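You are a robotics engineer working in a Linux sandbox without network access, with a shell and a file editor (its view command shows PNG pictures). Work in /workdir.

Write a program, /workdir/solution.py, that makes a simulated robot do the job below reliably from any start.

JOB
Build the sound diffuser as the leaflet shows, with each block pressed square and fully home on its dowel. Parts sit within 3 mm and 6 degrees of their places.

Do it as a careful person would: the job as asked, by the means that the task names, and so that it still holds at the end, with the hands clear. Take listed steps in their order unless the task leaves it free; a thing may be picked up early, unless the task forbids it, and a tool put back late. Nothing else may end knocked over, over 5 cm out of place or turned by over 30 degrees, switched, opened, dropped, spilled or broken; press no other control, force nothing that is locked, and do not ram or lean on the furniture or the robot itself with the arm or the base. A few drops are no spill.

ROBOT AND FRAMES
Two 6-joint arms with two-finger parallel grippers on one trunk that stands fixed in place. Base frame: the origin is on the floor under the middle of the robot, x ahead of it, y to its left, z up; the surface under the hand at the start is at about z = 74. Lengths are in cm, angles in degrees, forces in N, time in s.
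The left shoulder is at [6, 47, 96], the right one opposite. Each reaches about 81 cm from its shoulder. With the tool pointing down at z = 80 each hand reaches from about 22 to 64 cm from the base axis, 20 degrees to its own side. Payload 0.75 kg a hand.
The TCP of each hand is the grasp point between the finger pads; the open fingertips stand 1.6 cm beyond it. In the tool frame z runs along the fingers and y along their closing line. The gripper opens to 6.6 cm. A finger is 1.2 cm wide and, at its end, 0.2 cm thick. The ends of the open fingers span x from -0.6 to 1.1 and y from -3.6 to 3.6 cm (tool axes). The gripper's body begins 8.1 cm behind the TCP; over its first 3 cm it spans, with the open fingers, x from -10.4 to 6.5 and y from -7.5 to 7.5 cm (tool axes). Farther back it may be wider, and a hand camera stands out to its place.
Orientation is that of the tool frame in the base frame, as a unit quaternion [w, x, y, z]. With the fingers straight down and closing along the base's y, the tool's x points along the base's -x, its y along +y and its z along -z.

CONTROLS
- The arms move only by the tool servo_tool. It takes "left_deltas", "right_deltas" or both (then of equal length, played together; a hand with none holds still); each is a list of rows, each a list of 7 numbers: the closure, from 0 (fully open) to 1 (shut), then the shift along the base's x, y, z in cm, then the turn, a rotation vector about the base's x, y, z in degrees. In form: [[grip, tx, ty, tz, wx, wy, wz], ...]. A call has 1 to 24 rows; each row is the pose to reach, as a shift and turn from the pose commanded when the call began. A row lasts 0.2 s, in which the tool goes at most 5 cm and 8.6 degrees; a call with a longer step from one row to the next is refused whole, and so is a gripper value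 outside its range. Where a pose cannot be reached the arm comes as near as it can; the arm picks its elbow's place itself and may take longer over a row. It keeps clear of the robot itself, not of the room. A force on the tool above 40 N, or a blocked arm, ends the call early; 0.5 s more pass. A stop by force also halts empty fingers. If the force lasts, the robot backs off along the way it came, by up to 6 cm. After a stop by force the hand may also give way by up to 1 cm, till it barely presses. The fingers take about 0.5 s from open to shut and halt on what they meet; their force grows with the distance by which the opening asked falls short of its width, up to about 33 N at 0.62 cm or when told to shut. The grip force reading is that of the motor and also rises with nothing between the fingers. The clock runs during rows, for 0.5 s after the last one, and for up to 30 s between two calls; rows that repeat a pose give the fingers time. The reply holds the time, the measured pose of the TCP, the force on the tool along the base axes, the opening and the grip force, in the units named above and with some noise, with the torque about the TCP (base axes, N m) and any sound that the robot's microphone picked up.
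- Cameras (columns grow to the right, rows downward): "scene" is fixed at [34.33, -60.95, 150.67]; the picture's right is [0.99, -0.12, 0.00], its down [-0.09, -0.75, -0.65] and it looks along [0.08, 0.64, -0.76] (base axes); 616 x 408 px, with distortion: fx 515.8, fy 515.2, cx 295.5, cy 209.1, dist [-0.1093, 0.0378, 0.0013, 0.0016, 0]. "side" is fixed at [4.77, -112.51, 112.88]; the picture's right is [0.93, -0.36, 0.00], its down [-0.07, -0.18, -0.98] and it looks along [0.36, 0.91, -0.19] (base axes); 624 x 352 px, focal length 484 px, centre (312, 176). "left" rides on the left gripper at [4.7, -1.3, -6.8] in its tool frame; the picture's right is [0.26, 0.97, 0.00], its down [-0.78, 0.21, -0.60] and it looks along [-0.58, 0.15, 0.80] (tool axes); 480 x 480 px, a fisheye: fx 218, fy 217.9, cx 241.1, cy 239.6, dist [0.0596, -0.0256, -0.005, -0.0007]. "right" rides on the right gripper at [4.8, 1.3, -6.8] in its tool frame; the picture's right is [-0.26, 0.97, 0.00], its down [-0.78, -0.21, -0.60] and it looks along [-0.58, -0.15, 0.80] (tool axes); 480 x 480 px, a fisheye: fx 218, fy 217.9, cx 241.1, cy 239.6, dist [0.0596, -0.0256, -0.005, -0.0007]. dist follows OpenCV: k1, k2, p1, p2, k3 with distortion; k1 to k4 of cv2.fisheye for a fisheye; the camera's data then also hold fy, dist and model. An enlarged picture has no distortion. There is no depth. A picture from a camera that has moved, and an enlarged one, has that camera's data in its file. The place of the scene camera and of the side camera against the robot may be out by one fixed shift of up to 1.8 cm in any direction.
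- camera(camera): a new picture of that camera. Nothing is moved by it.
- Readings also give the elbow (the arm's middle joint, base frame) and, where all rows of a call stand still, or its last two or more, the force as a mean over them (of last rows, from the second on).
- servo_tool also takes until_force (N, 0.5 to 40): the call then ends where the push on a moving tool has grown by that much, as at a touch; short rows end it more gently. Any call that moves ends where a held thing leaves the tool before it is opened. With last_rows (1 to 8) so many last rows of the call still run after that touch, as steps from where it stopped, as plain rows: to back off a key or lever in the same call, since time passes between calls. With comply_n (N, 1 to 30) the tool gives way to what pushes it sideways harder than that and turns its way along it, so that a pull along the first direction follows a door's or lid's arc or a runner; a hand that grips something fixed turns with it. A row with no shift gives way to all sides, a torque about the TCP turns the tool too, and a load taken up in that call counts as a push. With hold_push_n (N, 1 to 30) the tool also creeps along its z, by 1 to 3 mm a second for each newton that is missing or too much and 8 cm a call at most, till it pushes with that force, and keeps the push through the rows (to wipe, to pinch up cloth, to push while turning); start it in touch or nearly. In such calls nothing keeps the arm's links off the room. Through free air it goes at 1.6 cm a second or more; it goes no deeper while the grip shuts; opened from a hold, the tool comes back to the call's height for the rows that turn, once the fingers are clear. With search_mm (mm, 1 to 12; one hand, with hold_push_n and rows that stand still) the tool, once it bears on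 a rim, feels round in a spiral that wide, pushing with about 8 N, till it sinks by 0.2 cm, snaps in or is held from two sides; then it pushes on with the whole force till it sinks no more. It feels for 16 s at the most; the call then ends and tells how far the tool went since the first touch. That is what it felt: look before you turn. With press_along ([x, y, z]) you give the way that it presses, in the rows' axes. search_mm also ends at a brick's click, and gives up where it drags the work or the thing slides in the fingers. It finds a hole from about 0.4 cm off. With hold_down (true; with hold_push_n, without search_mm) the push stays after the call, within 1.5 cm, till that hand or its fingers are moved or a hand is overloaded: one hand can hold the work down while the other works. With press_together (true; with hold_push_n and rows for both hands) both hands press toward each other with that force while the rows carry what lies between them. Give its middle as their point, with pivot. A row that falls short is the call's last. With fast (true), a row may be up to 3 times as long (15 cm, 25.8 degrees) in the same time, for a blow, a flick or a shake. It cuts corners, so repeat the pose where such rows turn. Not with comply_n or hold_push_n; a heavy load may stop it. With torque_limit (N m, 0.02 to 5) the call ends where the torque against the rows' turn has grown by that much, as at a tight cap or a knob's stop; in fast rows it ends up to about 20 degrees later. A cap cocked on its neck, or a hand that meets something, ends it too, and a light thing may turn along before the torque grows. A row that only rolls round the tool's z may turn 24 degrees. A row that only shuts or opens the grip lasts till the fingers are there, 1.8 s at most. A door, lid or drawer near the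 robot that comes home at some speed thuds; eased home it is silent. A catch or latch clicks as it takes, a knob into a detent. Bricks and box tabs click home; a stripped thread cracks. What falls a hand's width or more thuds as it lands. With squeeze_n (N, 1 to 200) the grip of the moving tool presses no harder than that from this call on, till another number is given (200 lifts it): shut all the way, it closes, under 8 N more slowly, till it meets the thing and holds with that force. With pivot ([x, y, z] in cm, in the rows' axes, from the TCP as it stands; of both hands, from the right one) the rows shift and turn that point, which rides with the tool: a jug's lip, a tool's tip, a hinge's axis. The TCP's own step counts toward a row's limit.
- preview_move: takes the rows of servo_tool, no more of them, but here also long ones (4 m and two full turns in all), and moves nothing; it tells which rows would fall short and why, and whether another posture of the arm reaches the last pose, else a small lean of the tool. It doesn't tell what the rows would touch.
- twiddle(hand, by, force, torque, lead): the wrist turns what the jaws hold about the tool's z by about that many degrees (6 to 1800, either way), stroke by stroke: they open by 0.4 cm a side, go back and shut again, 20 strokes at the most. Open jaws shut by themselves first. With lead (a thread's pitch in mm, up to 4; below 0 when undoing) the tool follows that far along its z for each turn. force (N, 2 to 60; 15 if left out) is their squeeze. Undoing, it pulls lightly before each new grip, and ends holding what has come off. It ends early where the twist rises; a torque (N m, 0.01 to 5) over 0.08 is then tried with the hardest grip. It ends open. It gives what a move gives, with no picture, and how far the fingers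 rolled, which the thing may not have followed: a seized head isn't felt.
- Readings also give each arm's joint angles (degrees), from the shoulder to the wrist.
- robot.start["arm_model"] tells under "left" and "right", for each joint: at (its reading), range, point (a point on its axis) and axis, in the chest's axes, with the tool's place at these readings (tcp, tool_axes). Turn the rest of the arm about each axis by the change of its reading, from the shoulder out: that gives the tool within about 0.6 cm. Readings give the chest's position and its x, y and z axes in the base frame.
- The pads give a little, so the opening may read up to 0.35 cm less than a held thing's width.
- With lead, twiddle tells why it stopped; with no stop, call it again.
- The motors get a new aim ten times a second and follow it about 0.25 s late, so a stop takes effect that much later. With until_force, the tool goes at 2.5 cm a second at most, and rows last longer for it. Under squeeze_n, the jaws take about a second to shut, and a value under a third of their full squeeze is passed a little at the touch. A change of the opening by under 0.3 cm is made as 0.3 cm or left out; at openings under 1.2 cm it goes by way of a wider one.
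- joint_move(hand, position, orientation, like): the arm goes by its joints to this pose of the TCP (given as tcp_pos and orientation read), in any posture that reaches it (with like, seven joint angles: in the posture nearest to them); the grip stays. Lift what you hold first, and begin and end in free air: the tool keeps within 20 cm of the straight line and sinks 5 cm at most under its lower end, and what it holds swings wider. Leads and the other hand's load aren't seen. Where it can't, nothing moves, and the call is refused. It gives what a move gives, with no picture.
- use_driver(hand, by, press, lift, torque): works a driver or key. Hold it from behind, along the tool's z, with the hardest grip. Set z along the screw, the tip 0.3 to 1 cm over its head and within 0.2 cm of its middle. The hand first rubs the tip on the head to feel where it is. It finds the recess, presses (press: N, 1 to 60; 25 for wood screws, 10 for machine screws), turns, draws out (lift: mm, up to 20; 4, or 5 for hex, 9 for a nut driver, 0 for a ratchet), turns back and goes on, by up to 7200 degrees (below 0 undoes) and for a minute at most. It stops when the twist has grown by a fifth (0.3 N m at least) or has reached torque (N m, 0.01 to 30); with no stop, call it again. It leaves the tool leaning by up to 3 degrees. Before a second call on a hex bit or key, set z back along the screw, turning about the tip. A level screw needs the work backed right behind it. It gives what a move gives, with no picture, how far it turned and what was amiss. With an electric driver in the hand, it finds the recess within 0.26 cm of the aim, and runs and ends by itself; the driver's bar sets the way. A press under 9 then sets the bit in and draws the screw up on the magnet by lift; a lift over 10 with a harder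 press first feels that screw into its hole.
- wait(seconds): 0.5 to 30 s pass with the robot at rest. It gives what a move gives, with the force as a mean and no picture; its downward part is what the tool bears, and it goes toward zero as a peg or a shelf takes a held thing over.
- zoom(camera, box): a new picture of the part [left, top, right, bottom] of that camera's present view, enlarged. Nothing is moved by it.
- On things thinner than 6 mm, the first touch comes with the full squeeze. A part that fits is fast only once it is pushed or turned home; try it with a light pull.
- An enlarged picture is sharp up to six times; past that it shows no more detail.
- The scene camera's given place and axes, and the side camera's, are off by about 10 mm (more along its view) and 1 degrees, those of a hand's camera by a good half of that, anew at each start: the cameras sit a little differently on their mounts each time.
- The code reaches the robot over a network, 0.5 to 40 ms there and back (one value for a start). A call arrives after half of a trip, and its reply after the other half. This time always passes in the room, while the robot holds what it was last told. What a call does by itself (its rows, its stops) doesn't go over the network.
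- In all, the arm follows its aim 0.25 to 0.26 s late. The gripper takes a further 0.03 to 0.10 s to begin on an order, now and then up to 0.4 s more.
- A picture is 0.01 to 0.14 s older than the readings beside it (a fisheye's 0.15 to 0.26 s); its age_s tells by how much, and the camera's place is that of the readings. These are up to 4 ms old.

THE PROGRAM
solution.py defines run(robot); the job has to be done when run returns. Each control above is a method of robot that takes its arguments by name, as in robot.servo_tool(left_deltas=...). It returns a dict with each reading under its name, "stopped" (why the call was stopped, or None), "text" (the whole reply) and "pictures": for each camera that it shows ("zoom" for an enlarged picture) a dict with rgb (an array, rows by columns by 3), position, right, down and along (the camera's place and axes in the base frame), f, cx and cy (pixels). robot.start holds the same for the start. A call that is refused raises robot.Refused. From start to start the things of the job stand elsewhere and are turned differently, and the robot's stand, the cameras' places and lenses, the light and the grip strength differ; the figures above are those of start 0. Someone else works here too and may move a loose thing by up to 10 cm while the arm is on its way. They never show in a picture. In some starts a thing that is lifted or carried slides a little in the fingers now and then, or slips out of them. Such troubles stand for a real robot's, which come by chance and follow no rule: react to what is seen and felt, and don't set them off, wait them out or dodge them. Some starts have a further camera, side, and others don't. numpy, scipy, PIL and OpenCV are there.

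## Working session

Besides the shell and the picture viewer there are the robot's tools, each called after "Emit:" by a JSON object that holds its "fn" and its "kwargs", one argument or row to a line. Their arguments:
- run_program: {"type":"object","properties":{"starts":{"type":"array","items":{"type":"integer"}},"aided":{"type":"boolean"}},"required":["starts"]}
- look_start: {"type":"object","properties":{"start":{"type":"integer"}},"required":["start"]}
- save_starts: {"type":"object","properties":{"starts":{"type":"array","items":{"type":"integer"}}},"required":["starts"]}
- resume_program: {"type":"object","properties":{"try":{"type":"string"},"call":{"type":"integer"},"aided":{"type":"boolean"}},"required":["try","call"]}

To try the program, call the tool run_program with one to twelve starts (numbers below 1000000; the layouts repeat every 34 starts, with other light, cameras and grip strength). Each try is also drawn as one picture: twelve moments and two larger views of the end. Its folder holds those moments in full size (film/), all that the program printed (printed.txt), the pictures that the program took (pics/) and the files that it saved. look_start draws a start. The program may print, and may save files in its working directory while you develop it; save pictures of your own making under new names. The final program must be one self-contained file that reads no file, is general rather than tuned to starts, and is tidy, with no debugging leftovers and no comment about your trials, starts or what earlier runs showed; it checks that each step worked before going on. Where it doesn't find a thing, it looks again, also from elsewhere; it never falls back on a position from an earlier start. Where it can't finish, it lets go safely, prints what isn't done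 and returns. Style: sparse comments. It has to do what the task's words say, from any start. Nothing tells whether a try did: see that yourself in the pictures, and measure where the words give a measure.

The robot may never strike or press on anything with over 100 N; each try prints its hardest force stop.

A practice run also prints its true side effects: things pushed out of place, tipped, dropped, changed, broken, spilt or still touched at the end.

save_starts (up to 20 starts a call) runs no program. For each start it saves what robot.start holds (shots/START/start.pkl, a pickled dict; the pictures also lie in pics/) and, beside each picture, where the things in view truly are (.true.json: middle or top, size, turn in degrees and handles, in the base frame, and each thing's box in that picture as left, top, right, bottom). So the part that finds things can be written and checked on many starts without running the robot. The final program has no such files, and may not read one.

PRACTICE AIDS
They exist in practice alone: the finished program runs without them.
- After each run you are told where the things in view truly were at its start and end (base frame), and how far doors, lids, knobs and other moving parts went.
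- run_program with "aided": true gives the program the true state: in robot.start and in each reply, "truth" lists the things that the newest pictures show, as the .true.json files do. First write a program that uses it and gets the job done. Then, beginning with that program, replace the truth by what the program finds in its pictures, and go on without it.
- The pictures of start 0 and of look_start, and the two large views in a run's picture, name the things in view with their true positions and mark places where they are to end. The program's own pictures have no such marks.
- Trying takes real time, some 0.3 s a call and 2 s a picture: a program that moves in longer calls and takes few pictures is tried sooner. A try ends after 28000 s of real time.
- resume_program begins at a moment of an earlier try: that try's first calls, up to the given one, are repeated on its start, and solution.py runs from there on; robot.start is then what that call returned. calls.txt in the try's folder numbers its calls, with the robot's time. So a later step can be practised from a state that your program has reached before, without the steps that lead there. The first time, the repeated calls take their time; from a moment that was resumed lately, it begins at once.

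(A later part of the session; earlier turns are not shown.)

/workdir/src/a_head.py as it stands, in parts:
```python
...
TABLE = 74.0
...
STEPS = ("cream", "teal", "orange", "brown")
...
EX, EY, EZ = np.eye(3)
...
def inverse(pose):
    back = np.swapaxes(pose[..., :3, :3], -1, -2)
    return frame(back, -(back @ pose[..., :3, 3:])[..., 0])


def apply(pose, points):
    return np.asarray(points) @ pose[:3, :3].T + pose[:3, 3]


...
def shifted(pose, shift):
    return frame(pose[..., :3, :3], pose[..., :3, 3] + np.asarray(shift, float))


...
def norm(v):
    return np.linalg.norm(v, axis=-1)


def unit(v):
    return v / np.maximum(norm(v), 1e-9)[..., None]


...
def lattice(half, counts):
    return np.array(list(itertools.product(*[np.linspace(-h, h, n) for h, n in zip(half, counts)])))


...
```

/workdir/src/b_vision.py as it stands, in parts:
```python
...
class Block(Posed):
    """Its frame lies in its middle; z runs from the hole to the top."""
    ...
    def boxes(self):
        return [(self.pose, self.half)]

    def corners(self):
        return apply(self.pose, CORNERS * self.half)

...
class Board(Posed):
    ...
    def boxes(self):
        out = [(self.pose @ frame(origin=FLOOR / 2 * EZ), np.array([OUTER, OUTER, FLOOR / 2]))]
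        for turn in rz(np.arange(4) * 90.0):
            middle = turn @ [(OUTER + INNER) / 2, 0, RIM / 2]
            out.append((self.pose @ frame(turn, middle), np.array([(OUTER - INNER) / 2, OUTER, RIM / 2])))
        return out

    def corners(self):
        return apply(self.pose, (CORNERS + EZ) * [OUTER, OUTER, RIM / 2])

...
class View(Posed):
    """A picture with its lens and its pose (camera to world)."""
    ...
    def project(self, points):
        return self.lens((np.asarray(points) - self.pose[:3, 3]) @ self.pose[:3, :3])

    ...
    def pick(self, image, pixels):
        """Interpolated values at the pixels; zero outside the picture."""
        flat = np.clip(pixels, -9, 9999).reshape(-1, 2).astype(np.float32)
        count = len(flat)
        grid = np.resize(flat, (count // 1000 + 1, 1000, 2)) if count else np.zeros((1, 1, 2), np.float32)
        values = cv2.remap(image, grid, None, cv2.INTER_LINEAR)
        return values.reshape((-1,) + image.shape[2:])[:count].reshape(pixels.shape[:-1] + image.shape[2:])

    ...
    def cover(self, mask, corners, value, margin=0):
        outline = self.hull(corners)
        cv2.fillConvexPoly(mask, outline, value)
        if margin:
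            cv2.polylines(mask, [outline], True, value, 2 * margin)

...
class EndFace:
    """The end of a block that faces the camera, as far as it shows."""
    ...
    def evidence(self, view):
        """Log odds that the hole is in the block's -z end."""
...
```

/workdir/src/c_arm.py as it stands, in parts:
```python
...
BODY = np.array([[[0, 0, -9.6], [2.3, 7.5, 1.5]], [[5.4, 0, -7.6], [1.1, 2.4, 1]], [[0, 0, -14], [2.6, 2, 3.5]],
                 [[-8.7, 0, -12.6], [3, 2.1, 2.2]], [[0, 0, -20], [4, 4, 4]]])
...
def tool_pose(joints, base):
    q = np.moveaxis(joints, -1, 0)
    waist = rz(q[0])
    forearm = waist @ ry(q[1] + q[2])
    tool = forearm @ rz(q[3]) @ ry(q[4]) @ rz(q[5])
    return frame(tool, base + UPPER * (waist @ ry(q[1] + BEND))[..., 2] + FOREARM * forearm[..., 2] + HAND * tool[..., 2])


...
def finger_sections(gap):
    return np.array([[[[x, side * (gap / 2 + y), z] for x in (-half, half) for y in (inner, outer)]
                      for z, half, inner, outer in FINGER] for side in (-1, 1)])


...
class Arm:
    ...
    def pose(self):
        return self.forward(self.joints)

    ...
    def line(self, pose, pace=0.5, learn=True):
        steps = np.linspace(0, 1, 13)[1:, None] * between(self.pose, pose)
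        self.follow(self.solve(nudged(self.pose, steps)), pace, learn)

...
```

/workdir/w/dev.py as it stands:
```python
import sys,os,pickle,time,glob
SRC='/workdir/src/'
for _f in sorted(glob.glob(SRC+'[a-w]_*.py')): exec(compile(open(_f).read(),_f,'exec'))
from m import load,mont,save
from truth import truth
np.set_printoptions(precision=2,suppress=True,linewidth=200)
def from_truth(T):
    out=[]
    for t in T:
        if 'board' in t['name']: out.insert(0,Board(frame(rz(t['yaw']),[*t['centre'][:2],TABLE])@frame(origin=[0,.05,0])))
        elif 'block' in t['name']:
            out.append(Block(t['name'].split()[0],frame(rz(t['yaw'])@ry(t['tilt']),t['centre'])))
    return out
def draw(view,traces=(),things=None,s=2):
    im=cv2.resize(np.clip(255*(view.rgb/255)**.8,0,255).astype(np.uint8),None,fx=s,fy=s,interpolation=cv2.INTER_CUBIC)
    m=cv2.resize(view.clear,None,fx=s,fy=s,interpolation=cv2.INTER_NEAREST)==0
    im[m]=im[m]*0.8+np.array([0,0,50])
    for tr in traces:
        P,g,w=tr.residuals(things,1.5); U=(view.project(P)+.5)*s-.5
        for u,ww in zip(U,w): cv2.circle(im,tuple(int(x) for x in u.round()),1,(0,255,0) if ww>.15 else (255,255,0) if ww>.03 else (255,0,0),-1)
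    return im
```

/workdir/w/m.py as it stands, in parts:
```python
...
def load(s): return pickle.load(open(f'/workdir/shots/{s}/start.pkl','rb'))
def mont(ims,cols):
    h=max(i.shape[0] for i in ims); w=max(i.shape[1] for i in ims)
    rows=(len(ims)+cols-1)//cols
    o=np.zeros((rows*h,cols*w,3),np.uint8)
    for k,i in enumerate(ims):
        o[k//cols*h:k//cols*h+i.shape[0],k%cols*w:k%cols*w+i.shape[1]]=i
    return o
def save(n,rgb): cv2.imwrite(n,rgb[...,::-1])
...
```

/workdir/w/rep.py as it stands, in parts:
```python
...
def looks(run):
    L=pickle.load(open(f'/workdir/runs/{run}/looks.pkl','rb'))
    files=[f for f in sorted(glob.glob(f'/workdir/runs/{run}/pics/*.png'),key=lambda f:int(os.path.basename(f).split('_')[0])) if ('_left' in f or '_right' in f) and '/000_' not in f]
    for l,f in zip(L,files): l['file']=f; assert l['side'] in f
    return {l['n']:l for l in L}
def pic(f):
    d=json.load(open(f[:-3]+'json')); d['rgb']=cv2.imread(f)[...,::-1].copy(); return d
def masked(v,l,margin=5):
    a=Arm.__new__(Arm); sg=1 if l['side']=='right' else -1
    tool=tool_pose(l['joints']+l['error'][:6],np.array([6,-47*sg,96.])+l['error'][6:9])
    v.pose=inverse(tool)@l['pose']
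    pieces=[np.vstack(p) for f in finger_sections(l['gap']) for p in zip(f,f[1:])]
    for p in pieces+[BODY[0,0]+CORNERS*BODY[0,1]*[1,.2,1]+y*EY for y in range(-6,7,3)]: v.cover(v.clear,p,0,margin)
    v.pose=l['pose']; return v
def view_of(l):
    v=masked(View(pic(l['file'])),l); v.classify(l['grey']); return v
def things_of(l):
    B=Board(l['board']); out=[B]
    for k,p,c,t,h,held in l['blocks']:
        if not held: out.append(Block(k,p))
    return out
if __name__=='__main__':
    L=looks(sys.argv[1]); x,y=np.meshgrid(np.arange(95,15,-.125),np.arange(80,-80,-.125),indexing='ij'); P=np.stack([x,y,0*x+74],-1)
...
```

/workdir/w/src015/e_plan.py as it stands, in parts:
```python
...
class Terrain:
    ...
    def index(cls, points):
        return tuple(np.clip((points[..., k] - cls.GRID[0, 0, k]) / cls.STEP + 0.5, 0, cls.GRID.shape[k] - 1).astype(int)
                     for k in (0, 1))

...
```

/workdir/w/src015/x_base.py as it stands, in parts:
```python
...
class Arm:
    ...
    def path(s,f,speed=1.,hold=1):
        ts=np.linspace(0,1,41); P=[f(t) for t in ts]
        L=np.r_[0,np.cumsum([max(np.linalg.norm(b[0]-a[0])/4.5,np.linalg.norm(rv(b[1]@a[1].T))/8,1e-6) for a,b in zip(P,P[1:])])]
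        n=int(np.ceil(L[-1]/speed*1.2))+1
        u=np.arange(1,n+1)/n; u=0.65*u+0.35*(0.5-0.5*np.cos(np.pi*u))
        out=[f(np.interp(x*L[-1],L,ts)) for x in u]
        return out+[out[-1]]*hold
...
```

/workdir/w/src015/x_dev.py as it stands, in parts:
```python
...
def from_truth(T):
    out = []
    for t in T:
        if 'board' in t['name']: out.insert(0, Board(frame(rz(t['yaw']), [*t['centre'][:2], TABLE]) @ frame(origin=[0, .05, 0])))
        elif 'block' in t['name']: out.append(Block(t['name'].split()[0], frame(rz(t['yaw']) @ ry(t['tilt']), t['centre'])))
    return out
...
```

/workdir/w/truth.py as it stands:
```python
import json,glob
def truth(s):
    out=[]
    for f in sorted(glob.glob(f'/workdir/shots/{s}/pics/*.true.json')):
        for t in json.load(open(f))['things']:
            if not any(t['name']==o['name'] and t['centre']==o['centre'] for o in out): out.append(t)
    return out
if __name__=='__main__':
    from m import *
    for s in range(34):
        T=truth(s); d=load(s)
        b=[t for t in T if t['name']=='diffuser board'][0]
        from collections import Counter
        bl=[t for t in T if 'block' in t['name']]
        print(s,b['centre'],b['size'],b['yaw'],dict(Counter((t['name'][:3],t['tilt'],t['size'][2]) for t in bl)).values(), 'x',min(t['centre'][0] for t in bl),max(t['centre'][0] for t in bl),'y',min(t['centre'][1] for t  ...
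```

```bash
cd /workdir; awk '$1>=1200 && $1<=1300' runs/020_start1/out.txt | cut -c1-190; tail -8 runs/020_start1/out.txt | cut -c1-200
```

```text
1200       line miss [ 0.18 -0.11  0.19]
1204    v227 c777 l n14 sup 0.85/665 slack 0.05/0.07
1204 FETCH  right orange(47.0,-6.1,78.5) cost 0.4 tilt 15 open 5.0 hole 5.3 q [ 48.  45.  67. -10.  56.  44.]
1216    v228 c782 r n14 sup 0.90/491 slack 0.06/0.09
1218    v229 c784 r n14 sup 0.88/431 slack 0.06/0.12
1220       line miss [-0.   -0.07 -0.07]
1222       gap 3.93
1223    v230 c788 r n14 sup 0.86/355 slack 0.03/0.10 load 0.98 [0. 0. 0.]
1223 SEAT (1, 0) orange right tilt 15 q [  29.   53.   48.    9.   92. -147.]
1233    v231 c791 r n14 sup 0.81/525 slack 0.05/0.06 load 0.95 [ 0.02 -0.06 -0.4 ] err [-0.1   0.07  8.02 -0.29 -0.01  0.17]
1235       line miss [-0.    0.   -0.47] at [0.01 0.13 6.13]
1235    v232 c793 r n14 sup 0.81/498 slack 0.04/0.06 load 0.94 [-0.    0.    0.07] err [ 0.01  0.12  6.12 -0.29 -0.21  0.19]
1239       line miss [-0.12 -0.06 -0.4 ] at [0.07 0.01 4.76]
1241       line miss [-0.09 -0.   -0.03] at [-0.15 -0.11  3.57]
1245       line miss [-0.03 -0.06 -0.19] at [-0.09 -0.04  1.96]
1246       line miss [-0.02  0.03 -0.24] at [-0.03 -0.03  1.87]
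1246    v233 c802 r n14 sup 0.77/408 slack 0.06/0.10 load 0.92 [-0.01  0.02  0.19] err [-0.09 -0.03  1.81 -0.01 -0.01 -0.04]
1249       line miss [ 0.12 -0.07  0.72] at [0.04 0.14 1.37]
1254       press 6 sway F [14.8  7.3 15.8] miss [ 0.01  0.01 -0.03] at [-0.    0.01  1.34]
1258       press 11 sway F [-1.8 -1.1 16.2] miss [ 0.06 -0.04 -0.13] at [0.03 0.07 1.21]
1260       line miss [ 0.19 -0.01  0.35] at [0.   0.22 2.45]
1260    v234 c808 r n14 sup 0.78/422 slack 0.12/0.15 load 0.94 [-0.05 -0.17 -0.5 ] err [ 0.03  0.17  2.55 -0.18  0.19  0.24]
1263       line miss [ 0.09 -0.01  0.66] at [0.01 0.1  1.31]
1267       press 6 sway F [-10.1  -6.6   9.3] miss [ 0.1  -0.02 -0.09] at [0.01 0.11 1.22]
1272       press 11 sway F [11.   4.1 21.7] miss [ 0.08 -0.02 -0.09] at [0.01 0.1  1.13]
1274       line miss [ 0.1  -0.01  0.07] at [-0.01  0.13  2.16]
1274    v235 c814 r n14 sup 0.77/403 slack 0.03/0.10 load 0.94 [-0.09 -0.15 -1.08] err [-0.03  0.12  2.43 -0.56 -0.04  0.04]
1278       line miss [ 0.09 -0.02  0.73] at [-0.07 -0.02  1.38]
1282       press 6 sway F [-1.8 -1.6 11.4] miss [-0.16  0.02 -0.02] at [-0.07 -0.32  1.37]
1287       press 11 sway F [ 4.2  1.4 20.8] miss [ 0.05 -0.03 -0.12] at [-0.05 -0.07  1.25]
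1288       line miss [ 0.   -0.02 -0.13] at [0.03 0.   1.97]
1288    v236 c821 r n14 sup 0.77/393 slack 0.03/0.13 load 0.93 [-0.03 -0.13  0.07] err [ 0.04 -0.01  2.08  0.05 -0.19  0.09]
1288 TROUBLE the block or the board has shifted gap 3.93 [ 6.   4.1 -5.6]
1290    v237 c823 r n14 sup 0.80/524 slack 0.13/0.04 load 0.94 [ 0.   -0.   -0.17]
1290 SEAT (1, 0) orange right tilt 13 q [  29.   51.   51.    8.   88. -147.]
1292    v238 c825 r n14 sup 0.80/526 slack 0.02/0.06 load 0.96 [-0.    0.    0.04] err [ 0.04 -0.01  8.02 -0.15 -0.24 -0.17]
1294       line miss [-0.06  0.01 -0.17] at [-0.    0.08  6.43]
1294    v239 c827 r n14 sup 0.81/502 slack 0.03/0.06 load 0.96 [0.   0.   0.06] err [-0.02  0.09  6.47 -0.19 -0.16  0.02]
1298       line miss [-0.    0.08 -0.08] at [-0.09  0.16  5.07]
1300       line miss [0.08 0.06 0.07] at [-0.23  0.09  3.67]
1661       line miss [ 0.2  -0.03  0.71] at [-0.06  0.34  1.36]
1666       press 6 sway F [10.6  6.  15.9] miss [-0.09 -0.07 -0.04] at [0.   0.04 1.32]
1670       press 11 sway F [ 1.7  1.2 19.1] miss [ 0.02 -0.04 -0.09] at [-0.03  0.16  1.23]
1670 TROUBLE the block does not go down gap 3.91 [ 1.7  1.2 19.1]
1673    v277 c1034 r n14 sup 0.90/381 slack 0.02/0.09 load 0.92 [  0.    -0.14 178.46]
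1680    SOUND heard: thud
1680    v278 c1038 r n15 sup 0.81/630 slack 0.02/0.11 orange(50.7,-18.9,82.1)0.0 +orange(58.6,-7.9,76.0)
1689 END cpu 69 steps 114 pending [(0, 1), (1, 0), (1, 3), (2, 1), (2, 3)]
```

```bash
cd /workdir/w; cat > t1.py <<'E'
from rep import *
L=looks('020_start1'); last=None; p=np.array([47,-6.1,78.5]); out=[]
for n in range(227,0,-1):
    l=L[n]; c=[b for b in l['blocks'] if b[0]=='orange' and not b[2]]
    if not c: continue
    held=[b for b in c if b[5]]
    b=min(c,key=lambda b:norm(b[1][:3,3]-p))
    if norm(b[1][:3,3]-p)>3 and held: b=held[0]
    elif last is not None and last[5] and held: b=held[0]
    p=b[1][:3,3]; last=b; out.append((n,p,b[1][:3,2],b[4],b[5]))
prev=None
for n,p,z,h,held in out[::-1]:
    k=(round(h,1),held,tuple(p.round(-1)))
    if k!=prev: print(n,p,z,round(h,1),held)
    prev=k
print([ (t['centre'],t['tilt'],t['yaw']) for t in L[227]['truth'] if 'orange' in t['name']])
E
python t1.py
```

```text
1 [40.09 -2.85 76.  ] [ 0.63  0.78 -0.  ] 0.0 False
9 [39.57 -3.64 76.  ] [0.6 0.8 0. ] 3.0 False
69 [ 67.41 -23.32  76.  ] [-1.    0.07  0.  ] 0.0 False
71 [ 67.4  -23.31  76.  ] [ 1.   -0.07  0.  ] 1.9 False
72 [ 67.42 -23.3   76.  ] [ 1.   -0.07  0.  ] 2.9 False
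73 [ 67.43 -23.29  76.  ] [ 1.   -0.07  0.  ] 5.3 False
79 [ 67.14 -23.37  82.63] [ 1.   -0.07 -0.01] 5.3 True
80 [35.57  6.73 81.5 ] [-0.29  0.96 -0.  ] 5.3 True
81 [35.73  6.73 76.  ] [-0.29  0.96 -0.  ] 5.3 False
225 [36.5   6.98 78.65] [-0.29  0.96  0.01] 5.3 True
226 [47.02 -5.51 80.4 ] [0.   0.01 1.  ] 5.3 True
227 [46.96 -6.11 78.5 ] [ 0. -0.  1.] 5.3 False
[([65.4, 16.7, 76.0], 90, 76.0), ([54.5, -27.5, 80.5], 0, 178.0), ([42.2, -22.8, 80.5], 0, -93.0), ([47.0, -6.2, 78.5], 180, 101.0)]
```

```bash
cd /workdir/w; cat > t1.py <<'E'
from rep import *
L=looks('020_start1'); ims=[]
for n in (69,71,72,73):
    l=L[n]; v=view_of(l); T=things_of(l); b=min(T[1:],key=lambda b:norm(b.pose[:3,3]-[67.4,-23.3,76]))
    tr=min([t for t in l['truth'] if 'orange' in t['name']],key=lambda t:norm(np.array(t['centre'])-[67.4,-23.3,76])); print(n,b.pose[:3,2],tr['centre'],tr['yaw'],tr['tilt'])
    f=EndFace(v,b,[x for t in T for x in t.boxes()]); print(f.shown,f.end,f.span*218,f.shown and f.evidence(v))
    im=draw(v,s=4); c=(v.project(b.pose[:3,3])+.5)*4
    for e in b.edges: cv2.line(im,*[tuple(int(x) for x in (v.project(apply(b.pose,e[k]))+.5)*4) for k in (0,1)],(0,255,0),1)
    c=np.clip(c,200,1720).astype(int); ims.append(im[c[1]-200:c[1]+200,c[0]-200:c[0]+200])
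save('a.png',mont(ims,4))
E
python t1.py; grep -n -A3 "v06[89]\|v07[0-3]" ../runs/020_start1/out.txt | cut -c1-170 | grep -v line
```

```text
69 [-1.    0.07  0.  ] [67.4, -23.3, 76.0] -179.0 90
False 1.0 1.3078764302332515 False
71 [ 1.   -0.07  0.  ] [67.4, -23.3, 76.0] -179.0 90
True -1.0 8.472668366973291 1.9419840574264526
72 [ 1.   -0.07  0.  ] [67.4, -23.3, 76.0] -179.0 90
True -1.0 6.294063881612613 1.452995045012475
73 [ 1.   -0.07  0.  ] [67.4, -23.3, 76.0] -179.0 90
True -1.0 7.1054188798321745 2.340237855911255
125: 325    v068 c214 r n13 sup 0.78/113 slack 0.06/0.07 orange(64.0,-26.5,78.5)0.0
126- 325 SEARCH 3 [4, 3, 3, 3] board 2.5
127: 331    v069 c216 r n14 sup 0.96/110 slack 0.06/0.12 +orange(67.4,-23.3,76.0)
128- 331 SEARCH 4 [4, 3, 3, 3] board 2.5
129: 334    v070 c218 r n14 sup 0.89/282 slack 0.07/0.14
130- 334 FETCH aside right orange(67.4,-23.3,76.0) cost 2.7 tilt 30 open 5.0 hole 0.0 q [ 26.  56.  61. -23.  38.  48.]
131: 341    v071 c221 r n14 sup 0.89/225 slack 0.02/0.08
132- 341 FETCH aside right brown(43.9,-27.4,76.0) cost 2.9 tilt 45 open 5.0 hole 4.0 q [ 44.  32. 125. -94.  37. -32.]
133: 350    v072 c225 r n14 sup 0.97/450 slack 0.05/0.16
134: 352    v073 c227 r n14 sup 0.92/454 slack 0.02/0.17
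136- 356       gap 3.91
137- 357    v074 c231 r n14 sup 0.93/346 slack 0.04/0.09 load 0.90 [0. 0. 0.]
```

View /workdir/w/a.png

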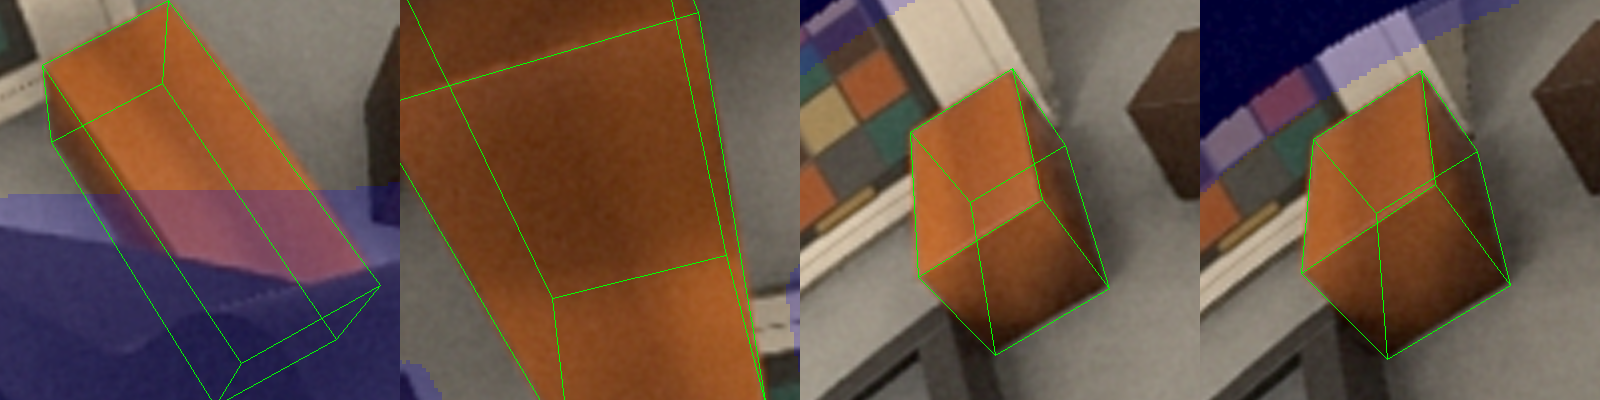

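```bash
cd /workdir/w; ls ../runs | tail -22 | tr '\n' ' '; cat > faces.py <<'E'
from rep import *
G=np.stack(np.meshgrid(np.linspace(-2,2,41),np.linspace(-2,2,41)),-1)
def faces(run):
    L=looks(run); out=[]
    allf=sorted(glob.glob(f'/workdir/runs/{run}/pics/*.png'),key=lambda f:int(os.path.basename(f).split('_')[0]))
    for n,l in L.items():
        if l['board'] is None or not l['truth'] or n<3: continue
        i=allf.index(l['file']); zs=[]
        while i+1<len(allf) and 'zoom' in allf[i+1]: i+=1; zs.append(allf[i])
        v=masked(View(pic(l['file'])),l); T=things_of(l); boxes=[x for t in T for x in t.boxes()]
        TB=[b for b in from_truth(l['truth']) if b.kind!='board']; held=[Block(b[0],b[1]) for b in l['blocks'] if b[5]]
        for h in held+[None]:
            for b in [h] if h else T[1:]:
                m=[t for t in TB if t.kind==b.kind and norm(t.pose[:3,3]-b.pose[:3,3])<1.2 and abs(t.pose[:3,2]@b.pose[:3,2])>.97]
                if not m: continue
                f=EndFace(v,b,boxes)
                if not f.shown: continue
                hole=f.end*(m[0].pose[:3,2]@b.pose[:3,2])<0
                P=apply(b.pose,np.dstack([G,np.full(G.shape[:2],f.end*b.half[2])]))
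                cand=[(v,False)]
                for z in zs:
                    w=View(pic(z)); w.pose=v.pose
                    if norm(w.project(P[20,20])-np.array(w.rgb.shape[1::-1])/2)<40: cand.append((w,True))
                for w,iz in cand:
                    sh=f.span*w.focal[0]; sm=cv2.GaussianBlur(w.rgb,(0,0),max(.3,.05*sh))
                    eye=unit(apply(inverse(b.pose),v.pose[:3,3])-f.end*b.half*EZ)
                    seated=any(c[2] and np.allclose(c[1],b.pose) for c in l['blocks'])
                    out.append(dict(run=run,n=n,kind=b.kind,hole=hole,sharp=sh,zoom=iz,held=bool(h),eye=eye,seated=seated,up=abs(b.pose[2,2])>.9,patch=np.float16(w.pick(sm,w.project(P))),ring=f.ring,old=-f.end*f.evidence(w),base=f.span*218))
            if h: v.cover(v.clear,h.corners(),0,4)
    return out
if __name__=='__main__':
    for r in sys.argv[1:]:
        o=faces(r); pickle.dump(o,open(f'faces_{r}.pkl','wb')); print(r,len(o),sum(x['hole'] for x in o),sum(x['zoom'] for x in o))
E
export OMP_NUM_THREADS=1; (python faces.py 019_start0 019_start1 019_start8 019_start9 & python faces.py 020_start1 020_start15 020_start26 020_start4; wait)
```

```text
014_start1 014_start10 014_start14 014_start15 014_start24 014_start29 014_start31 014_start8 015_start0 015_start1 015_start8 016_start8 017_start0 018_start1 019_start0 019_start1 019_start8 019_start9 020_start1 020_start15 020_start26 020_start4 020_start1 687 154 4
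020_start15 722 80 5
020_start26 695 69 9
020_start4 715 53 12
019_start0 711 107 5
019_start1 914 269 7
019_start8 961 128 4
019_start9 877 96 10
```

```bash
cd /workdir/w; cat > t2.py <<'E'
from dev import *
F=[x for f in sorted(glob.glob('faces_*.pkl')) for x in pickle.load(open(f,'rb'))]
F=[x for x in F if not x['seated']]
rng=np.random.default_rng(0)
def tile(x):
    p=np.float32(x['patch']); p=np.uint8(np.clip(p*(130/np.median(p.max(-1))),0,255)); p=cv2.resize(p,(78,78),interpolation=cv2.INTER_CUBIC)
    cv2.putText(p,'%.0f %.1f'%(x['sharp'],x['old']),(1,10),0,.33,(255,255,255)); return p
rows=[]
for k in STEPS:
    for hole in (1,0):
        S=[x for x in F if x['kind']==k and x['hole']==hole and x['sharp']>4]; S.sort(key=lambda x:x['old']*(1 if hole else -1))
        print(k,hole,len(S),'wrong',sum(x['old']*(1 if hole else -1)<-.5 for x in S))
        pick=S[:13]+[S[i] for i in np.linspace(14,len(S)-1,7).astype(int)]
        rows.append(np.hstack([tile(x) for x in pick]))
save('a.png',np.vstack(rows))
E
python t2.py
```

```text
cream 1 11 wrong 1Traceback (most recent call last):
  File "/workdir/w/t2.py", line 13, in <module>
    pick=S[:13]+[S[i] for i in np.linspace(14,len(S)-1,7).astype(int)]
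                 ~^^^
IndexError: list index out of range
```

View /workdir/w/a.png

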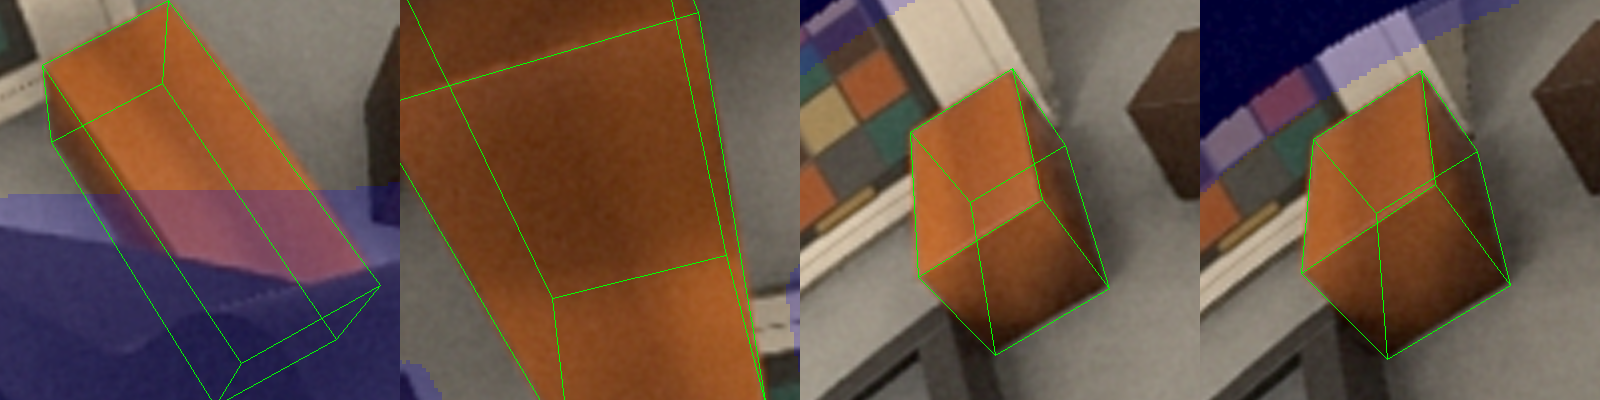

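```bash
cd /workdir/w; sed -i 's/pick=S\[:13\].*/pick=(S[:13]+[S[i] for i in np.linspace(min(14,len(S)-1),len(S)-1,7).astype(int)]+S)[:20]/' t2.py; python t2.py
```

```text
cream 1 11 wrong 1
cream 0 778 wrong 79
teal 1 61 wrong 1
teal 0 376 wrong 27
orange 1 206 wrong 1
orange 0 512 wrong 98
brown 1 242 wrong 0
brown 0 420 wrong 52
```

View /workdir/w/a.png

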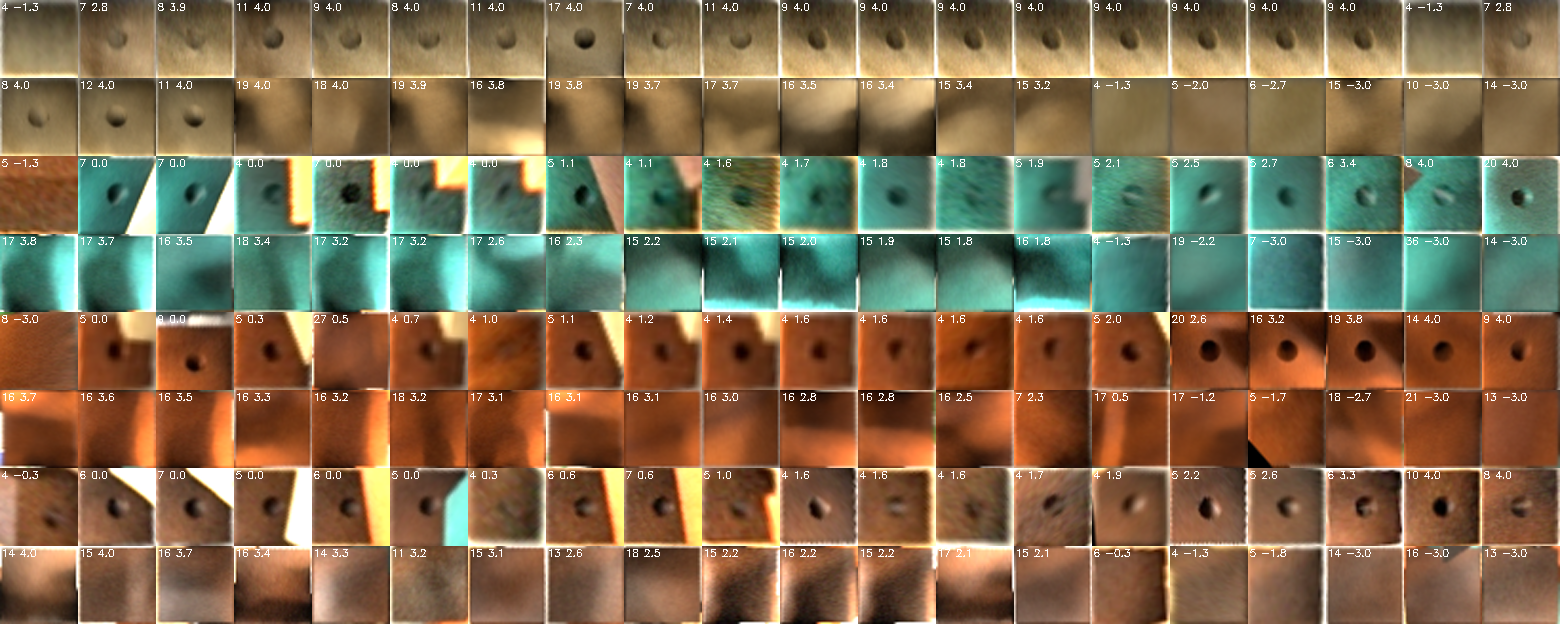

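```bash
cd /workdir/w; cat > t3.py <<'E'
from dev import *
F=[x for f in sorted(glob.glob('faces_*.pkl')) for x in pickle.load(open(f,'rb'))]
F=[x for x in F if x['sharp']>2.5 and (not x['seated'] or x['n']%4==0)]
G=np.stack(np.meshgrid(np.linspace(-1.5,1.5,31),np.linspace(-1.5,1.5,31)),-1); R=norm(G)
def feat(x,sig):
    l=np.log(np.float32(x['patch'])[5:-5,5:-5].sum(-1)+15)
    hp=l-cv2.GaussianBlur(l,(0,0),sig*10,borderType=cv2.BORDER_REPLICATE)
    hp=hp-cv2.GaussianBlur(hp,(0,0),sig*10,borderType=cv2.BORDER_REPLICATE)
    ring=(R>.9)&(R<1.35)
    return np.sqrt(np.mean(hp[R<.65]**2)),np.sqrt(np.percentile(hp[ring]**2,68))
ims=[]
for lo,hi in ((2.5,4),(4,7),(7,99)):
  for sig in (.2,.35):
    im=np.full((330,400,3),255,np.uint8); X=lambda v:int(np.clip(70*np.log(v/.001),0,399)); 
    for v in (.003,.01,.03,.1): cv2.line(im,(X(v),0),(X(v),330),(200,200,200)); cv2.line(im,(0,329-X(v)),(400,329-X(v)),(200,200,200)); cv2.putText(im,str(v),(X(v),325),0,.35,(0,0,0))
    cv2.line(im,(0,329),(329,0),(200,200,200))
    for x in F:
        if lo<=x['sharp']<hi:
            c,r=feat(x,sig); cv2.circle(im,(X(c),329-X(r)),2 if x['zoom'] else 1,(255,0,0) if x['hole'] else (0,0,255),-1)
    cv2.putText(im,f'{lo}-{hi} s{sig}',(5,15),0,.5,(0,0,0)); ims.append(im)
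save('a.png',mont(ims[::2]+ims[1::2],3))
E
python t3.py
```

```text
(no output)
```

View /workdir/w/a.png

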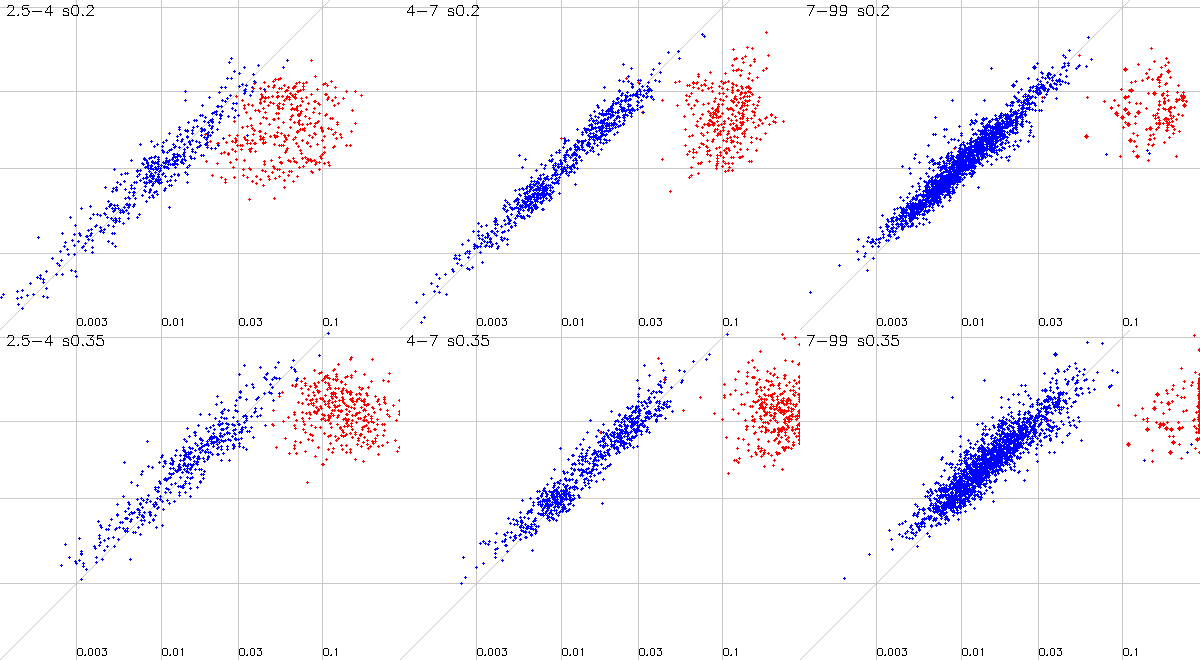

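```bash
cd /workdir; awk '$1<=102' runs/020_start4/out.txt | cut -c1-230 | grep -v "line miss\|SEARCH"; awk '$1<=120 && $1>55' runs/020_start1/out.txt | cut -c1-200 | grep -v "line miss"
```

```text
   9    v001 c5 r n0 sup 0.00/0 slack 0.00/0.00
  11    v002 c11 r n4 sup 0.87/275 slack 0.01/0.02
  16    v003 c13 r n6 sup 0.93/80 slack 0.01/0.01
  20    v004 c18 r n8 sup 0.85/261 slack 0.02/0.07
  23    v005 c21 r n8 sup 0.84/194 slack 0.02/0.14 board(48.8,7.6,74.0)0.6
  27    v006 c24 r n9 sup 0.89/268 slack 0.03/0.07
  32    v007 c31 r n12 sup 0.81/567 slack 0.03/0.04 board(48.8,7.6,74.0)0.6
  47    drop cream(54.4,-9.4,75.5)
  47    drop cream(31.4,6.4,75.5)
  47    drop teal(34.4,-5.9,76.0)
  47    drop brown(62.6,13.6,76.0)
  47    drop brown(62.8,-1.6,76.0)
  47    v008 c38 l n12 sup 0.86/502 slack 0.01/0.04 orange(38.3,-15.1,76.0)0.1 brown(51.3,-15.3,76.0)0.3 orange(51.6,24.7,76.0)0.4
  50    drop brown(51.3,-15.3,76.0)
  50    v009 c41 l n13 sup 0.92/368 slack 0.01/0.04
  54    drop cream(44.8,23.8,75.5)
  54    v010 c44 l n13 sup 0.97/328 slack 0.04/0.09
  58    drop orange(38.4,-15.1,76.0)
  58    v011 c47 l n14 sup 0.91/480 slack 0.01/0.11
  61    v012 c49 l n14 sup 0.95/421 slack 0.03/0.09
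  65    drop brown(51.2,-17.6,76.0)
  65    v013 c53 l n14 sup 0.94/396 slack 0.03/0.09
  70    v014 c55 l n14 sup 0.96/438 slack 0.06/0.09
  70 SURVEYED [-62.25  41.75  69.96] te2.5/4.0 cr2.5/5.0 cr2.5/5.0 te2.5/2.0 te2.5/0.0 or2.5/0.0 br2.5/5.0 br2.5/6.0 or2.5/0.6 cr2.5/5.0 or2.5/0.0 cr0.8/3.0 or1.8/3.0 br2.5/1.1
  74    v015 c58 l n14 sup 0.94/338 slack 0.06/0.08
  87    v016 c62 r n14 sup 0.92/288 slack 0.25/0.31
  94    v017 c65 r n14 sup 0.18/20 slack 0.01/0.02
  97    v018 c67 r n14 sup 0.00/0 slack 0.00/0.00
 101    v019 c69 r n14 sup 0.90/494 slack 0.23/0.06
 101 FETCH aside left cream(31.3,13.8,75.5) cost 0.8 tilt 0 open 5.0 hole 3.0 q [-52.  32. 105.  -1.  44. -61.]
  59    v011 c42 l n13 sup 0.92/230 slack 0.01/0.04
  62    v012 c44 l n13 sup 0.94/155 slack 0.00/0.03
  66    v013 c46 l n13 sup 0.91/348 slack 0.01/0.13
  70    v014 c48 l n13 sup 0.91/502 slack 0.03/0.12
  70 SURVEYED [-61.25  22.5   70.76] cr2.5/4.9 cr2.5/6.0 cr2.5/3.0 cr2.5/3.0 te2.5/0.8 te2.5/0.0 te1.8/1.9 or2.5/0.0 or2.5/3.0 br2.5/0.0 or2.5/3.0 br2.5/4.0 or2.5/2.0
  70 SEARCH 0 [4, 3, 4, 2] board 2.5
  74    v015 c50 l n13 sup 0.89/423 slack 0.07/0.16
  74 SEARCH 1 [4, 3, 4, 2] board 2.5
  78    v016 c53 l n13 sup 0.90/335 slack 0.06/0.13
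  78 SEARCH 2 [4, 3, 4, 2] board 2.5
  81    v017 c56 l n13 sup 0.87/381 slack 0.05/0.18
  81 SEARCH 3 [4, 3, 4, 2] board 2.5
  85    v018 c58 l n13 sup 0.93/444 slack 0.04/0.09
  85 SEARCH 4 [4, 3, 4, 2] board 2.5
  92    v019 c62 r n13 sup 0.90/29 slack 0.08/0.21
  92 SEARCH 5 [4, 3, 4, 2] board 2.5
 100    v020 c67 l n14 sup 0.91/317 slack 0.03/0.08 +brown(62.4,-33.9,76.0)
 100 SEARCH 6 [4, 3, 4, 2] board 2.5
 104    v021 c69 l n14 sup 0.89/436 slack 0.07/0.14
 104 SEARCH 7 [4, 3, 4, 2] board 2.5
 107    v022 c71 l n14 sup 0.92/427 slack 0.07/0.11
 107 SEARCH 8 [4, 3, 4, 2] board 2.5
 110    v023 c73 l n14 sup 0.90/507 slack 0.06/0.09
 110 SEARCH 9 [4, 3, 4, 2] board 2.5
 119    v024 c78 r n14 sup 0.85/88 slack 0.04/0.12
 119 FETCH aside right teal(39.6,-12.6,76.0) cost 1.0 tilt 0 open 5.0 hole 4.8 q [45. 41. 87.  1. 52. 84.]
```

```bash
cd /workdir; awk '($1>=100 && $1<=125)||($1>=215 && $1<=232)||($1>=721 && $1<=756)||($1>=859 && $1<=879)||($1>=984 && $1<=994)' runs/020_start15/out.txt | cut -c1-190
```

```text
 100       gap 3.91
 101    v019 c65 l n14 sup 0.79/139 slack 0.09/0.09 load 0.96 [0. 0. 0.]
 101 SEAT (2, 2) cream left tilt 15 q [ -53.   47.   71.    7.   72. -140.]
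 105    v020 c67 l n14 sup 0.92/154 slack 0.12/0.16 load 0.96 [0.   0.   0.32] err [ 0.09  0.02  3.16  0.05 -0.62  0.28]
 106       line miss [-0.01  0.05 -0.06] at [ 0.02 -0.05  2.04]
 106    v021 c69 l n14 sup 0.96/146 slack 0.07/0.03 load 0.95 [ 0.02 -0.02  0.02] err [ 0.07 -0.    2.04  0.04 -0.26  0.44]
 111       line miss [0.01 0.03 0.57] at [-0.01 -0.03  1.22]
 115       press 6 sway F [-0.6  2.5  2.7] miss [-0.16  0.15 -0.93] at [ 0.19 -0.14  0.29]
 116       line miss [-0.1   0.09 -0.  ] at [ 0.11 -0.09  0.1 ]
 116    v022 c75 l n14 sup 0.93/145 slack 0.10/0.10 load 0.95 [ 0.02 -0.11  0.38] err [-0.02 -0.03  0.18 -0.09  0.36 -0.93]
 118       press 14  F [-1.5  0.8 20.6] miss [ 0.01  0.05 -0.15] at [-0.01 -0.05  0.03]
 120       press 2  F [-0.8  1.9  9.4] miss [0.   0.   0.02] at [-0.01 -0.05  0.05]
 122    v023 c80 l n14 sup 0.95/280 slack 0.11/0.06
 122 SECURE cream(38.3,10.0,77.5) [ 0.01 -0.07 -0.   -0.21  0.26  0.07]
 125    v024 c83 l n14 sup 0.90/218 slack 0.07/0.04
 217    v039 c141 r n14 sup 0.92/329 slack 0.06/0.11 load 0.81 [ 0.03 -0.07 -0.25] err [ 0.02 -0.18  3.35  0.23  0.4   0.12]
 219       line miss [0.02 0.08 0.04] at [-0.02 -0.08  2.14]
 219    v040 c143 r n14 sup 0.94/311 slack 0.04/0.05 load 0.83 [-0.03  0.05  0.42] err [-0.06 -0.11  2.11  0.68  0.7   0.05]
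 223       line miss [0.06 0.14 0.58] at [-0.04 -0.15  1.23]
 228       press 6 sway F [3.9 6.4 6.5] miss [-0.21 -0.48 -1.18] at [0.16 0.53 0.04]
 229       line miss [-0.15 -0.37 -0.1 ] at [ 0.11  0.4  -0.01]
 229    v041 c149 r n14 sup 0.68/242 slack 0.19/0.05 load 0.92 [ 0.  -0.1 -0.4] err [ 0.03  0.18  0.14  0.42 -0.81  0.4 ] brown(37.6,-9.4,76.0)0.4
 231       press 14  F [ 1.4  1.  23.1] miss [-0.08 -0.22 -0.12] at [0.06 0.24 0.01]
 232       press 2  F [-0.5  0.3  8.2] miss [-0.02  0.01 -0.03] at [ 0.08  0.23 -0.02]
 721    v124 c461 l n14 sup 0.92/735 slack 0.03/0.08
 721    fixed [-0.05 -0.03 -0.09  0.22  0.36  0.19]
 721 FETCH  right orange(47.9,-20.3,76.0) cost 3.1 tilt 0 open 5.0 hole 4.0 q [32. 43. 82. -0. 57. 13.]
 731    v125 c465 r n14 sup 0.87/244 slack 0.07/0.06 board(39.6,7.7,74.1)0.5
 733    v126 c468 r n14 sup 0.87/247 slack 0.04/0.08
 734       line miss [ 0.32  0.12 -0.03]
 736       gap 3.91
 737    v127 c472 r n14 sup 0.85/98 slack 0.03/0.03 load 0.96 [0. 0. 0.]
 737 PLACE lying [ 37.33 -19.54] 0 tilt 0
 746    v128 c475 r n14 sup 0.80/99 slack 0.05/0.07 load 0.91 [0.02 1.13 0.45]
 746 PLACE lying [ 39.76 -20.58] 0 tilt 0
 749    v129 c477 r n14 sup 0.79/154 slack 0.04/0.19 load 0.94 [0.  0.6 0. ]
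 749 PLACE lying [ 36.57 -18.65] 0 tilt 0
 752    v130 c479 r n14 sup 0.92/111 slack 0.05/0.15 load 0.94 [-0.01 -0.02  0.05]
 754       line miss [0.31 0.08 0.23]
 756    v131 c483 r n14 sup 0.92/244 slack 0.02/0.10
 756 FETCH  right orange(36.9,-18.5,76.0) cost 2.1 tilt 45 open 5.0 hole 4.0 q [ 63.  39. 109. -60.  57. 140.]
 859    v147 c547 r n14 sup 0.91/708 slack 0.03/0.07
 859    fixed [-0.03 -0.01 -0.06  0.39  0.11  0.35]
 859 FETCH  left orange(59.3,14.0,75.9) cost 4.1 tilt 33 open 6.6 hole 4.0 q [-41.  61.  52.  32.  57.  76.]
 874    v148 c553 l n14 sup 0.82/276 slack 0.05/0.19
 876    v149 c555 l n14 sup 0.83/251 slack 0.04/0.11 board(39.5,7.7,74.1)0.6
 877       line miss [ 0.06 -0.37  0.53]
 877 TROUBLE the hand met something on its way down gap 6.59 [-10.1   6.5   7. ]
 879    v150 c558 l n14 sup 0.86/263 slack 0.09/0.21
 879 FETCH  left orange(59.2,13.9,76.0) cost 4.6 tilt 14 open 6.6 hole 4.0 q [-31.  59.  50.  -6.  56. 100.]
 984    v170 c630 l n14 sup 0.89/788 slack 0.03/0.08
 984    fixed [-0.02  0.   -0.06  0.29 -0.39 -0.5 ]
 984 FETCH  left brown(37.7,-9.3,76.0) cost 2.8 tilt 30 open 5.0 hole 4.0 q [-69.  53.  66.  27.  42. -62.]
 989    v171 c633 l n14 sup 0.89/359 slack 0.06/0.11
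 990    v172 c635 l n14 sup 0.91/298 slack 0.07/0.07
 992       line miss [ 0.05 -0.31  0.79]
 992 TROUBLE the hand met something on its way down gap 5.02 [-3.5  4.3  8.6]
 994    v173 c638 l n14 sup 0.90/317 slack 0.08/0.12
 994 FETCH  right brown(37.7,-9.3,76.0) cost 3.1 tilt 15 open 5.0 hole 4.0 q [44. 46. 77. 16. 65. 64.]
```

```bash
cd /workdir/w; cat > near.py <<'E'
from rep import *
def dist(P,T):
    out=[]
    for t in T:
        d=min((norm(np.maximum(np.abs(apply(inverse(p),P))-h,0))+np.minimum((np.abs(apply(inverse(p),P))-h).max(1),0)).min() for p,h in t.boxes()); out.append((round(d,2),t.kind,t.pose[:3,3].round(1).tolist()))
    return sorted(out)[:2]+[round(P[:,2].min()-TABLE,2)]
def report(l,tool):
    T=things_of(l)
    for nm,P in [('fingers',np.vstack([np.linspace(a,b,8).reshape(-1,3) for f in finger_sections(l['gap']) for a,b in zip(f,f[1:])]))]+[(nm,m+lattice(h,(7,9,7))) for nm,(m,h) in zip(('rail','cam','motor','bracket','wrist'),BODY)]:
        print('  ',nm,*dist(apply(tool,P),T))
if __name__=='__main__':
    L=looks(sys.argv[1]); l=L[int(sys.argv[2])]; sg=1 if l['side']=='right' else -1
    tool=tool_pose(l['joints']+l['error'][:6],np.array([6,-47*sg,96.])+l['error'][6:9]); print(tool[:3].round(2))
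    report(l,shifted(tool,[0,0,-float(sys.argv[3])]))
E
python near.py 020_start15 149 2.0; python near.py 020_start15 172 1.75; python - <<'E'
from rep import *
L=looks('020_start15'); save('a.png',mont([draw(view_of(L[n]),s=1) for n in (149,150,172)],3))
E
```

```text
[[ 0.55  0.67  0.49 58.45]
 [ 0.67 -0.71  0.22 13.63]
 [ 0.5   0.21 -0.84 79.34]]
   fingers (np.float64(0.8), 'orange', [59.2, 13.9, 76.0]) (np.float64(1.09), 'cream', [46.3, 13.2, 77.6]) 0.87
   rail (np.float64(2.3), 'orange', [42.2, 13.6, 80.6]) (np.float64(2.43), 'cream', [46.3, 13.2, 77.6]) 7.42
   cam (np.float64(6.9), 'orange', [59.2, 13.9, 76.0]) (np.float64(9.34), 'cream', [46.3, 13.2, 77.6]) 10.52
   motor (np.float64(3.41), 'teal', [45.9, 9.1, 79.1]) (np.float64(5.44), 'orange', [42.2, 13.6, 80.6]) 10.46
   bracket (np.float64(-0.16), 'teal', [45.9, 9.1, 79.1]) (np.float64(2.24), 'cream', [41.4, 5.4, 77.6]) 5.83
   wrist (np.float64(3.55), 'orange', [42.2, 13.6, 80.6]) (np.float64(5.91), 'teal', [45.9, 9.1, 79.1]) 13.96
[[-0.78  0.43  0.45 34.59]
 [ 0.38  0.9  -0.21 -7.71]
 [-0.49 -0.   -0.87 80.08]]
   fingers (np.float64(0.45), 'brown', [37.7, -9.3, 76.0]) (np.float64(1.85), 'cream', [32.7, 2.1, 77.6]) 2.55
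   rail (np.float64(0.63), 'orange', [36.9, 1.7, 80.6]) (np.float64(4.18), 'teal', [37.3, 5.8, 79.1]) 10.23
   cam (np.float64(3.93), 'cream', [32.7, 2.1, 77.6]) (np.float64(4.61), 'board', [39.5, 7.7, 74.0]) 6.85
   motor (np.float64(5.78), 'orange', [36.9, 1.7, 80.6]) (np.float64(7.92), 'cream', [32.7, 2.1, 77.6]) 12.17
   bracket (np.float64(7.54), 'orange', [36.9, 1.7, 80.6]) (np.float64(12.17), 'brown', [37.7, -9.3, 76.0]) 16.18
   wrist (np.float64(9.06), 'orange', [36.9, 1.7, 80.6]) (np.float64(10.75), 'orange', [33.5, 10.4, 80.6]) 16.26
```

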